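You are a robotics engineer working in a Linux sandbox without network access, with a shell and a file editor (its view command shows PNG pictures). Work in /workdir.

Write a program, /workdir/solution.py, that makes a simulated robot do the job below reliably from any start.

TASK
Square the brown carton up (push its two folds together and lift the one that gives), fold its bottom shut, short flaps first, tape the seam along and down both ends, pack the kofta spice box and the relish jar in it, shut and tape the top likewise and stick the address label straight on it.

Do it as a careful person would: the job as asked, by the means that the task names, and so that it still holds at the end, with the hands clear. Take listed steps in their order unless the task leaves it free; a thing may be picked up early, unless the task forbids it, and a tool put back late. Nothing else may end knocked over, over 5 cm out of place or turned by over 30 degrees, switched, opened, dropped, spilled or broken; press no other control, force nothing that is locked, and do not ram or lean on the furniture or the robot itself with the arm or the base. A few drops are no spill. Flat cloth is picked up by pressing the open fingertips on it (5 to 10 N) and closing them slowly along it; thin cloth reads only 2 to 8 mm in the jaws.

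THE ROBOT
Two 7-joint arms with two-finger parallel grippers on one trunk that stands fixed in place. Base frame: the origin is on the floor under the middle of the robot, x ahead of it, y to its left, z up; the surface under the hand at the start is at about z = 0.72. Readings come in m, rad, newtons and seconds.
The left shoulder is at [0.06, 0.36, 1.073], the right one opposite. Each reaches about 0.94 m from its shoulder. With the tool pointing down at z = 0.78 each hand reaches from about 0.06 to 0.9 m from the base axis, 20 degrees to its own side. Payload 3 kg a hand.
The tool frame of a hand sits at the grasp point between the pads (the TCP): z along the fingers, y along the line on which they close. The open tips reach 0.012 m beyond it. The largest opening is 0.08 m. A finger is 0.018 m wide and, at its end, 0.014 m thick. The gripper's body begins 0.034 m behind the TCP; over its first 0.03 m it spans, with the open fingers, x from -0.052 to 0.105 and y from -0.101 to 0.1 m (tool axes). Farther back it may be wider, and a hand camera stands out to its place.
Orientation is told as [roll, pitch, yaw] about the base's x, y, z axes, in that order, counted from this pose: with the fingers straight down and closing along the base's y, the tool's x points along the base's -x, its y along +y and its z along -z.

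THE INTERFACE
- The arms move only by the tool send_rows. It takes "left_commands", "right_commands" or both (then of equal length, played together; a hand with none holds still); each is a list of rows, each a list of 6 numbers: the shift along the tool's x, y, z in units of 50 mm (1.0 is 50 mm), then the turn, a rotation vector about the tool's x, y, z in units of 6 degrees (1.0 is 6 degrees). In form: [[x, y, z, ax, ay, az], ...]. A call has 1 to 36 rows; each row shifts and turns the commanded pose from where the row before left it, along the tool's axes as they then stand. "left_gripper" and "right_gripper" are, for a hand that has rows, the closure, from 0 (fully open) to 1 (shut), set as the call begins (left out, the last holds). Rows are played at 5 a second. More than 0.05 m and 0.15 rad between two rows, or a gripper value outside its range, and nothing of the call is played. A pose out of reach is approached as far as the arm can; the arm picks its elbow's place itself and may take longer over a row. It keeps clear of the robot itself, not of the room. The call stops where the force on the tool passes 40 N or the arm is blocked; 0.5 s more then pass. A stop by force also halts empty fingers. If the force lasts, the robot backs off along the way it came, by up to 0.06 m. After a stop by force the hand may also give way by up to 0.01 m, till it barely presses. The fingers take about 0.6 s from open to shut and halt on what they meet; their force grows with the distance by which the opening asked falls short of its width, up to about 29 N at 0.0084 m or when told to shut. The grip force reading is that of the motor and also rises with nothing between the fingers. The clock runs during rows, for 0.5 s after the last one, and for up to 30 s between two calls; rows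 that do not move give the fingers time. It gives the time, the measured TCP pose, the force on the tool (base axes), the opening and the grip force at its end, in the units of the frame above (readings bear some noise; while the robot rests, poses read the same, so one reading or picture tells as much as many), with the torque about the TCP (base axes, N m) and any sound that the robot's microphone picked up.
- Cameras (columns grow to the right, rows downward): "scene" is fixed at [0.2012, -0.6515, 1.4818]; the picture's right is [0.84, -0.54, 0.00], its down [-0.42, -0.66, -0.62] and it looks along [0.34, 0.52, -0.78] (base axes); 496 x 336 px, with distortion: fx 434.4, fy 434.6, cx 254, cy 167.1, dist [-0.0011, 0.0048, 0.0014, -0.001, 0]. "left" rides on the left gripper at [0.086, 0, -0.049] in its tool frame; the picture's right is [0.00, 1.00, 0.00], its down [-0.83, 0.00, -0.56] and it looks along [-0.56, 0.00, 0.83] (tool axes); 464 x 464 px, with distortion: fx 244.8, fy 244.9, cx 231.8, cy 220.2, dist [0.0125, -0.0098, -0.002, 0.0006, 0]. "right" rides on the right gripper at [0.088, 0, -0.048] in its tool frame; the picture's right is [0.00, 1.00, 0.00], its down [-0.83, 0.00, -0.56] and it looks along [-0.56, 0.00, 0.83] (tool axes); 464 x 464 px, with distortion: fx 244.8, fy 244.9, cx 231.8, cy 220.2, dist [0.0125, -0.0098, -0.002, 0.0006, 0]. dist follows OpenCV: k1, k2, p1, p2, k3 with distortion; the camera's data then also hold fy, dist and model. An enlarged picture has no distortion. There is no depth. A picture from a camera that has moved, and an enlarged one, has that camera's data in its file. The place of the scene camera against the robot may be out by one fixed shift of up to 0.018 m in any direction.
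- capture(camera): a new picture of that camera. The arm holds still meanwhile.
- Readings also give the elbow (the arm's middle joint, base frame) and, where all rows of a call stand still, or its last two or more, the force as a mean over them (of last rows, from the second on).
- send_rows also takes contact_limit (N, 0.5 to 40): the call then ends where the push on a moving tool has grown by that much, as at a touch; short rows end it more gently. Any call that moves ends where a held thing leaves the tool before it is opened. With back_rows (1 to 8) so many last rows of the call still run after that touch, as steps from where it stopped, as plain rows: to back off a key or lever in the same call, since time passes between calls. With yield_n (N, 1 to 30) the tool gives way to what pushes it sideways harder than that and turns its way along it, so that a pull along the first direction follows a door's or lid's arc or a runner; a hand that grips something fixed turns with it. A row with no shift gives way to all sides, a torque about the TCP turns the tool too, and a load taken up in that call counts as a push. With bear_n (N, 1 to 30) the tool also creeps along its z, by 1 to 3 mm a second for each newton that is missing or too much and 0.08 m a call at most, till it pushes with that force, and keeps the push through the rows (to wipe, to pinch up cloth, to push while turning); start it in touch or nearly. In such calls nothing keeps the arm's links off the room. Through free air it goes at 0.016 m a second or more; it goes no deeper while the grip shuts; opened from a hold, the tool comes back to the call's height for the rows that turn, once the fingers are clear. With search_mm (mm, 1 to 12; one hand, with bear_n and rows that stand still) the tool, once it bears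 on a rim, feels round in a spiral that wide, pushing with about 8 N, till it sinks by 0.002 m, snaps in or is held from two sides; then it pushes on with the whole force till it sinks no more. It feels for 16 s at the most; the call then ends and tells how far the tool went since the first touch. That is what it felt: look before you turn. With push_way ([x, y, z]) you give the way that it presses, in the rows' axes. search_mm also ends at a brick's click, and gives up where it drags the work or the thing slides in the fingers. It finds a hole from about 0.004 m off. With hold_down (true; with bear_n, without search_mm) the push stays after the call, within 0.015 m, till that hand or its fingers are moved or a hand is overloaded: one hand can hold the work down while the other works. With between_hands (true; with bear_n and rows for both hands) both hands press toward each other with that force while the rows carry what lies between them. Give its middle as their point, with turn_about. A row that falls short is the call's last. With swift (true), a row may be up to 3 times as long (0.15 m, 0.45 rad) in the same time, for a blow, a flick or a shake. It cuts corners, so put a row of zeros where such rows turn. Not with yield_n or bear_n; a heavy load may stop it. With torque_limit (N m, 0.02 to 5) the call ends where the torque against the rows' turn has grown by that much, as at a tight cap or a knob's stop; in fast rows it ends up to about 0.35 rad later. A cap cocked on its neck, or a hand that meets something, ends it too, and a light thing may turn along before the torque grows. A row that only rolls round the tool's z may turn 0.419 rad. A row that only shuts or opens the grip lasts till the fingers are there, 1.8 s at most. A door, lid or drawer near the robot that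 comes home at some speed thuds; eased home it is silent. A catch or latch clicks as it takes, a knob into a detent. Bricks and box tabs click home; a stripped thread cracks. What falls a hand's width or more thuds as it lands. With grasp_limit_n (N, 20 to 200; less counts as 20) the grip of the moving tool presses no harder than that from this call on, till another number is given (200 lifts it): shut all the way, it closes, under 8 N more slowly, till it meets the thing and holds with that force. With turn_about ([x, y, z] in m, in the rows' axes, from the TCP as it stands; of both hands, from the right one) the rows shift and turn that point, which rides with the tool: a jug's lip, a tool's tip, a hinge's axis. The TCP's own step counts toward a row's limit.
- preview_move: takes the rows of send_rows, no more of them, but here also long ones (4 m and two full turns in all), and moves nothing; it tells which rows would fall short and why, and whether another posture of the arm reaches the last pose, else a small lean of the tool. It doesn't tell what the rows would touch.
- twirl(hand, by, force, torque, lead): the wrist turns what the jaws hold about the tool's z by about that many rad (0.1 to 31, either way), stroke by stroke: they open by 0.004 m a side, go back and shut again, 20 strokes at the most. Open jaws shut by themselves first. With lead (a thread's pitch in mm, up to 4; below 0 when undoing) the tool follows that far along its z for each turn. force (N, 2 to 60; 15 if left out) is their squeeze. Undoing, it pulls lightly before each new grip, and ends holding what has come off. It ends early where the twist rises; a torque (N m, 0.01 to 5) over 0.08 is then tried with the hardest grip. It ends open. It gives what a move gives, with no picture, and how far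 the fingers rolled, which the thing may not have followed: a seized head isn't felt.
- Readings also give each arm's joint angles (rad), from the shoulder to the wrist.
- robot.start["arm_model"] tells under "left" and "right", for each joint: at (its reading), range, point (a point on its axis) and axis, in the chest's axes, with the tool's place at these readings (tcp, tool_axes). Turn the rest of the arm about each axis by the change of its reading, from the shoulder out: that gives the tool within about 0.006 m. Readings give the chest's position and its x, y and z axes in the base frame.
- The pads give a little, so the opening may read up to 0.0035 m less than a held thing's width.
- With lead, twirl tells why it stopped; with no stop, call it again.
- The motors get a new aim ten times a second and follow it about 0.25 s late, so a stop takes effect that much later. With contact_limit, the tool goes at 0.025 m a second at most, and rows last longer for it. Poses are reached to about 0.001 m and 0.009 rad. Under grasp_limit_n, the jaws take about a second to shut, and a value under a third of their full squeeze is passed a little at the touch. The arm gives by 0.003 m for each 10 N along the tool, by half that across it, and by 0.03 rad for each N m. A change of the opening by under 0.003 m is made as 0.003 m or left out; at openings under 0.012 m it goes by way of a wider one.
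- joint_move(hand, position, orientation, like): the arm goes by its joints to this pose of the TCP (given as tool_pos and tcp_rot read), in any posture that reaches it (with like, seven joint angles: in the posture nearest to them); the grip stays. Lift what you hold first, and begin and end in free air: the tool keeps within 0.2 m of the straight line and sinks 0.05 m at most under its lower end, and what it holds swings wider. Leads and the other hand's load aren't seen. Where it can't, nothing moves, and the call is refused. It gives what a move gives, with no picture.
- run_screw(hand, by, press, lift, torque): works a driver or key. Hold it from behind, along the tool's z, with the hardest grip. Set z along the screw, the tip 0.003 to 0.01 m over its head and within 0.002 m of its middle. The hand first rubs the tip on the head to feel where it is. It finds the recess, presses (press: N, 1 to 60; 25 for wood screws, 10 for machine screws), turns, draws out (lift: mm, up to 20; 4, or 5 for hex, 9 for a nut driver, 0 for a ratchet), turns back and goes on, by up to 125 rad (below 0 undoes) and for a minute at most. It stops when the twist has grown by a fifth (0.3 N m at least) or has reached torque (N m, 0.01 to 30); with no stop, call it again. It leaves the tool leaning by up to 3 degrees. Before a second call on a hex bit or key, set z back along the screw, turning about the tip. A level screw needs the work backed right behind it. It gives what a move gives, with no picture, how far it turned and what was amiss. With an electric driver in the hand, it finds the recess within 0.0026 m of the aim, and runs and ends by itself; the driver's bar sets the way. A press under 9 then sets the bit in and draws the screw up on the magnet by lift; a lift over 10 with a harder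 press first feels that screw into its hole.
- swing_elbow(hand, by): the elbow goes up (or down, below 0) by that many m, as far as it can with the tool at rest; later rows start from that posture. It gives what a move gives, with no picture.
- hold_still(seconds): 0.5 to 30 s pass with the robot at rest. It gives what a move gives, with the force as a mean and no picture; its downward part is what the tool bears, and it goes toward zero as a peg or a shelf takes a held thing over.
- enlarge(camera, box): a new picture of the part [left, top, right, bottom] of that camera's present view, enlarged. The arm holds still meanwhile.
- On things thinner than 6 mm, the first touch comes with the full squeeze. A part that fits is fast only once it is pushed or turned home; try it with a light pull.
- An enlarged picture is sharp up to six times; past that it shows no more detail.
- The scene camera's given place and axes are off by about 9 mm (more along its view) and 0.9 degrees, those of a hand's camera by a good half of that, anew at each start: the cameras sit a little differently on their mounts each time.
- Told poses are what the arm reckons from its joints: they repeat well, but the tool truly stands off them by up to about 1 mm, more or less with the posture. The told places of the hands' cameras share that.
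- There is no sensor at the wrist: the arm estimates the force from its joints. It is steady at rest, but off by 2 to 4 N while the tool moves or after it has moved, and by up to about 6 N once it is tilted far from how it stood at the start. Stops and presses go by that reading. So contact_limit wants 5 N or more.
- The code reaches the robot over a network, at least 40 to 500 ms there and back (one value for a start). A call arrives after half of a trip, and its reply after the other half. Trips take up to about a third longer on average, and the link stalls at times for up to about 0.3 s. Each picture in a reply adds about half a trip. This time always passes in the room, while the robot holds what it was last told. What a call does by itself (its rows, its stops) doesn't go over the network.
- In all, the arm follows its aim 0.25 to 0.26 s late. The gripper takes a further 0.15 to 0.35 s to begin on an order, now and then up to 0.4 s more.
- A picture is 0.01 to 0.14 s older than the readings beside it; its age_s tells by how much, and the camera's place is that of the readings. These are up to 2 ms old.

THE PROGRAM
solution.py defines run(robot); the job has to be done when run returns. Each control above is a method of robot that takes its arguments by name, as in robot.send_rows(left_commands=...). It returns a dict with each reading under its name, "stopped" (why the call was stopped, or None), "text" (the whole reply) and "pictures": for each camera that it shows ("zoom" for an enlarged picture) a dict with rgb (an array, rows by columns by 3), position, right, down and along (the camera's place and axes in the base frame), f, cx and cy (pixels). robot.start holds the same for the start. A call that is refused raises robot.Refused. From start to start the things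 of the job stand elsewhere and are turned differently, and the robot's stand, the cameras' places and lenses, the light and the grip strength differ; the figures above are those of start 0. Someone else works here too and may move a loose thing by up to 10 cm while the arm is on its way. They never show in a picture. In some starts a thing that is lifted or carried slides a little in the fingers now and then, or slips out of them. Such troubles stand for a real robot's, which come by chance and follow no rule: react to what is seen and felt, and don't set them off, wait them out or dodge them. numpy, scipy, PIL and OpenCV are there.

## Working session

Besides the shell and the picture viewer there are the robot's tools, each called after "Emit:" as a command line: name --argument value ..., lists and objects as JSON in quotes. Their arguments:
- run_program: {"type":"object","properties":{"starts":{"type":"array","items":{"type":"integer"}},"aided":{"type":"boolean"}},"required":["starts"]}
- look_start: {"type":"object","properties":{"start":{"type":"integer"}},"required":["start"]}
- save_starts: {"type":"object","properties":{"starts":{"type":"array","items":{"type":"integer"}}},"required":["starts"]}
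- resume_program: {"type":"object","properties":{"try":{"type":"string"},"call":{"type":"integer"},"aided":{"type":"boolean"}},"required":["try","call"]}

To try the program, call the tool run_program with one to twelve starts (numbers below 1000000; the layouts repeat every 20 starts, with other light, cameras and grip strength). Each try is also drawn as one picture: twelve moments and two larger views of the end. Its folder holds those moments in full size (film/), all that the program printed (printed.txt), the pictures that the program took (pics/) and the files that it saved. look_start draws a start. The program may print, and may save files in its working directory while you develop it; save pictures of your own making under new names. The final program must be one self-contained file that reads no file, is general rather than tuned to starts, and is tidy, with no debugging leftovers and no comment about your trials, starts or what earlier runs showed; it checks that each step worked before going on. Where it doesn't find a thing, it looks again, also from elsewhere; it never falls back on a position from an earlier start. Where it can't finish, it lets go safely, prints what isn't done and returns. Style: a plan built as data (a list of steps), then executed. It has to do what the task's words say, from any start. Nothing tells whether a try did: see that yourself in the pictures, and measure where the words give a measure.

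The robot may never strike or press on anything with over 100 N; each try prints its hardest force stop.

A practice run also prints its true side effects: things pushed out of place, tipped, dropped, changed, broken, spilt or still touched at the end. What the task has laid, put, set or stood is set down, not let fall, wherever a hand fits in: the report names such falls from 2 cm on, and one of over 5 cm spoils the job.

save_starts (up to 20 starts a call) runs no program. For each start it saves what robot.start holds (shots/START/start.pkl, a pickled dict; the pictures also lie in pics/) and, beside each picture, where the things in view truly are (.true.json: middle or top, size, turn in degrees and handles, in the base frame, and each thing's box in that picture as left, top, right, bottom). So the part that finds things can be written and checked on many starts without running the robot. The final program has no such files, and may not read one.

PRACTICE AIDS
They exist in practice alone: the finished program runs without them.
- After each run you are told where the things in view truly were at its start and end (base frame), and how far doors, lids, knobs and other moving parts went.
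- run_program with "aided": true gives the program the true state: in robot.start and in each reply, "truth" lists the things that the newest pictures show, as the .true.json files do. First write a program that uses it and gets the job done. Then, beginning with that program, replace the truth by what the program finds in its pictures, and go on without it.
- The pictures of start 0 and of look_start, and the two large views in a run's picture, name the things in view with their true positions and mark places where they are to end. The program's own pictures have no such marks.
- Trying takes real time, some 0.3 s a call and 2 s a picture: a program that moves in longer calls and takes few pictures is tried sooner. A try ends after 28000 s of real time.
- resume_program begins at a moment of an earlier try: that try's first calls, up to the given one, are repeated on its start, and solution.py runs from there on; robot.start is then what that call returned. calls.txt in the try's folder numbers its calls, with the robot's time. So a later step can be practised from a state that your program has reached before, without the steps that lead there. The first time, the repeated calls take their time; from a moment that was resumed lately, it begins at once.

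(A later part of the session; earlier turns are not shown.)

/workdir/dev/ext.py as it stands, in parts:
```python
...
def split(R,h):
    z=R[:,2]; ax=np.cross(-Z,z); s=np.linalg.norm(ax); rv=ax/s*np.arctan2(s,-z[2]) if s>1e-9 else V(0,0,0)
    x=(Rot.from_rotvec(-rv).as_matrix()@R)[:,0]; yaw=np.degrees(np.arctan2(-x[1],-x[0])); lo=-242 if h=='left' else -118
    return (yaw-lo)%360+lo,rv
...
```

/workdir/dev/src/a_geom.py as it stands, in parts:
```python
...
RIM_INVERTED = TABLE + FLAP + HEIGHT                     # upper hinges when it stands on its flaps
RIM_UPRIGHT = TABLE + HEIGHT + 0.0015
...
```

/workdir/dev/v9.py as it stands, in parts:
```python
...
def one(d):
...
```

```bash
cd /workdir/dev; cat v9.py | head -50; ls ../runs/146_start298/pics/*.png | wc -l; ls ../runs/146_start298/film
```

```text
"""v9.py RUN [starts]: for final-build runs: bottom tape | contents | top tape | label, unrolled -> /tmp/m.png"""
import sys,glob,json,os,re,numpy as np,cv2
from multiprocessing import Pool
exec(open(sorted(glob.glob(f'/workdir/runs/{sys.argv[1]}_start*'))[0]+'/solution.py').read())
def load(f,grey=None):
    p=json.load(open(f[:-4]+'.json')); p['rgb']=cv2.imread(f)[...,::-1].copy(); return View(p,np.zeros(6),grey)
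def strip(views,c,rim,ends=.075):
    a=np.arange(-END-ends,END+ends,.001); b=np.arange(.08,-.08,-.001); A,B=np.meshgrid(a,b)
    P=c.at(z=rim+.002)+c.along*np.clip(A,-END,END)[...,None]+c.across*B[...,None]-Z*np.maximum(np.abs(A)-END,0)[...,None]
    im=[np.stack([v.sample(ch,P) for ch in np.moveaxis(v.rgb,-1,0)],-1) for v in views]
    pick=np.where(A>0,0,1) if (views[0].told_place-c.at())@c.along>(views[1].told_place-c.at())@c.along else np.where(A>0,1,0)
    out=np.where(pick[...,None]==0,im[0],im[1]); out=np.where(np.isnan(out),np.where(pick[...,None]==0,im[1],im[0]),out)
    return np.clip(np.nan_to_num(out)*125,0,255).astype(np.uint8)[:160]
def one(d):
    fs=[f for f in sorted(glob.glob(d+'/pics/*.png')) if 'scene' not in f and not os.path.basename(f).startswith('000')]
    num=lambda f:int(os.path.basename(f).split('_')[0]); fs.sort(key=num)
    grey={h:load(next(f for f in fs if h in os.path.basename(f))).grey for h in HANDS}
    pairs=[(a,b) for a,b in zip(fs,fs[1:]) if a.endswith('left.png') and b.endswith('right.png') and num(b)==num(a)+1]
    def info(p):
        js=[json.load(open(f[:-4]+'.json')) for f in p]; yaws=[yaw_of(-vec(*j['along'])) for j in js]
        t=np.mean([vec(*j['position'])-heading(y)*.257 for j,y in zip(js,yaws)],0); return yaws,t-Z*.2785
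    def fit(p,rim,yaw):
        V=[load(f,grey[h]) for f,h in zip(p,HANDS)]; t=info(p)[1]
        v,_=fit_standing(V,rim,Place(t[0],t[1],yaw),89,SHUT); return V,Place(*v[:3])
    tap=[p for p in pairs if 25<info(p)[0][0]<75 and abs(info(p)[0][0]-168-info(p)[0][1])<6]
    out=[]; yaw=20; last={}
    for p in tap: last[RIM_INVERTED if info(p)[1][2]>.86 else RIM_UPRIGHT]=p
    for rim in (RIM_INVERTED,RIM_UPRIGHT):
        if rim in last:
            yaw=info(last[rim])[0][0]-28; V,c=fit(last[rim],rim,yaw); out.append(strip(V,c,rim)[:,:376])
        else: out.append(np.zeros((160,376,3),np.uint8))
    V,c=fit(pairs[-1],RIM_UPRIGHT,yaw); out.append(strip(V,c,RIM_UPRIGHT,.005)[:,:236])
    # contents: 5th pair before the top taping (jar, far, near, raise, fold)
    ins=np.zeros((160,320,3),np.uint8)
    first=[p for p in tap if info(p)[1][2]<.86]
    if first:
        p=pairs[pairs.index(first[0])-5]
        ins=np.hstack([cv2.resize(cv2.imread(f)[110:310,132:332,::-1],(160,160),interpolation=cv2.INTER_AREA) for f in p])
    im=np.ascontiguousarray(np.hstack([out[0],ins,out[1],out[2]])); cv2.putText(im,d.split('start')[1],(3,14),0,.5,(255,255,0)); return im
if __name__=='__main__':
    ds=[d for d in sorted(glob.glob(f'/workdir/runs/{sys.argv[1]}_start*')) if len(sys.argv)<3 or d.split('start')[1] in sys.argv[2:]]
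    cv2.imwrite('/tmp/m.png',np.vstack([one(d) for d in ds])[...,::-1])
75
00_0s.png
01_29s.png
02_78s.png
03_103s.png
04_138s.png
05_201s.png
06_262s.png
07_371s.png
08_463s.png
09_580s.png
10_800s.png
11_874s.png
```

```bash
cd /workdir/dev; cat > /tmp/raw.py <<'EOF'
import sys; sys.argv=['v9','146']
s=open('/workdir/dev/v9.py').read().split("if __name__")[0].replace("    for rim in (RIM_INVERTED,RIM_UPRIGHT):\n        if rim in last","    return [f for r in (RIM_INVERTED,RIM_UPRIGHT) for f in last[r]]\n    for rim in (RIM_INVERTED,RIM_UPRIGHT):\n        if rim in last")
exec(s)
rows=[np.hstack([cv2.resize(cv2.imread(f)[110:330,122:342],None,fx=1.6,fy=1.6,interpolation=cv2.INTER_CUBIC) for f in one(f'/workdir/runs/146_start{n}')]) for n in (298,290)]
cv2.imwrite('/tmp/raw298.png',np.vstack(rows))
EOF
python /tmp/raw.py
```

```text
(no output)
```

View /tmp/raw298.png

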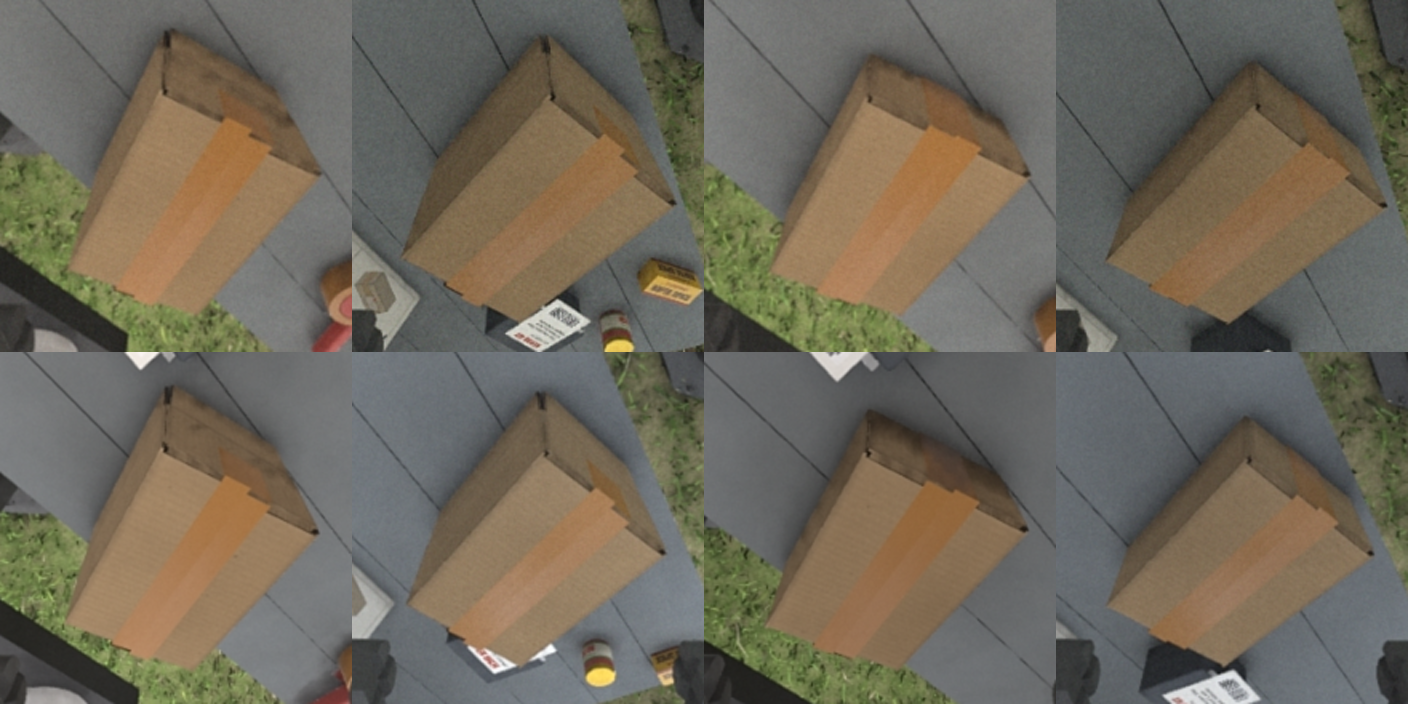

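```bash
cd /workdir; python - <<'EOF'
import ast,re,collections
s=open('solution.py').read(); t=ast.parse(s)
used=collections.Counter()
for n in ast.walk(t):
    if isinstance(n,ast.Name) and isinstance(n.ctx,ast.Load): used[n.id]+=1
    if isinstance(n,ast.Attribute) and isinstance(n.ctx,ast.Load): used[n.attr]+=1
defs=[n.name for n in ast.walk(t) if isinstance(n,(ast.FunctionDef,ast.ClassDef))]
defs+=[x.id for n in t.body if isinstance(n,ast.Assign) for x in ast.walk(n) if isinstance(x,ast.Name) and isinstance(x.ctx,ast.Store)]
defs+=[(a.asname or a.name) for n in t.body if isinstance(n,(ast.Import,ast.ImportFrom)) for a in n.names]
print('unused:',[d for d in defs if not used[d] and not d.startswith('__')])
for f in ast.walk(t):
    if isinstance(f,ast.FunctionDef):
        st={x.id for x in ast.walk(f) if isinstance(x,ast.Name) and isinstance(x.ctx,ast.Store)}|{a.arg for a in f.args.args}
        ld={x.id for x in ast.walk(f) if isinstance(x,ast.Name) and isinstance(x.ctx,ast.Load)}
        if st-ld-{'_','self','cls'}: print('unused local',f.name,st-ld-{'_'})
print(re.findall(r'\bopen\(|pickle|truth|imwrite|imread|np\.load|np\.save|\blog\(|sleep',s), s.count('print('))
EOF
cmp solution.py runs/146_start299/solution.py && cmp solution.py runs/145_start280/solution.py && echo "identical to the tried file"; cat runs/14[56]_start*/printed.txt | sort | uniq -c
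```

```text
unused: ['run']
['log(', 'log(', 'log(', 'log(', 'log(', 'log('] 3
identical to the tried file
     20 The carton is packed, taped and labelled.
      1 Trouble on trying to make room: stopped in row 5 (left hand): the held thing left the tool; the commanded pose is now the measured one
      2 Trouble on trying to make room: the box is not where it was
      1 Trouble on trying to make room: the jar is not where it was
      1 Trouble on trying to pack the relish jar: the jar is not where it was
      1 Trouble on trying to pack the spice box: the box is not where it was
      1 Trouble on trying to tape the bottom: stopped in row 8 (right hand): the held thing left the tool; the commanded pose is now the measured one
```

```bash
cd /workdir; grep -n "log(" solution.py | cut -c1-150; python - <<'EOF'
import json,glob
for f in sorted(glob.glob('/workdir/runs/145_start285/calls.txt')):
    L=open(f).read().splitlines(); print(len(L)); print('\n'.join(l[:160] for l in L if 'left the tool' in l or 'thud' in l)[:1200])
EOF
```

```text
220:        self.redness, self.yellowness, self.light = np.log(r / g), np.log(g / b), (r + g + b) / 3
227:        warmth = np.log(pixels[:, 0] / pixels[:, 2])
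229:        tints = np.log(pixels) @ np.array([[1, 0, 0.05], [-1, 1, 0.05], [0, -1, 0.05]])
314:        return np.log(self.rgb[..., 0] + 0.05)
730:    return np.log(np.array([[view.sample(channel, points) for channel in np.moveaxis(view.rgb, -1, 0)] for view in views]) + 0.05)
415
```

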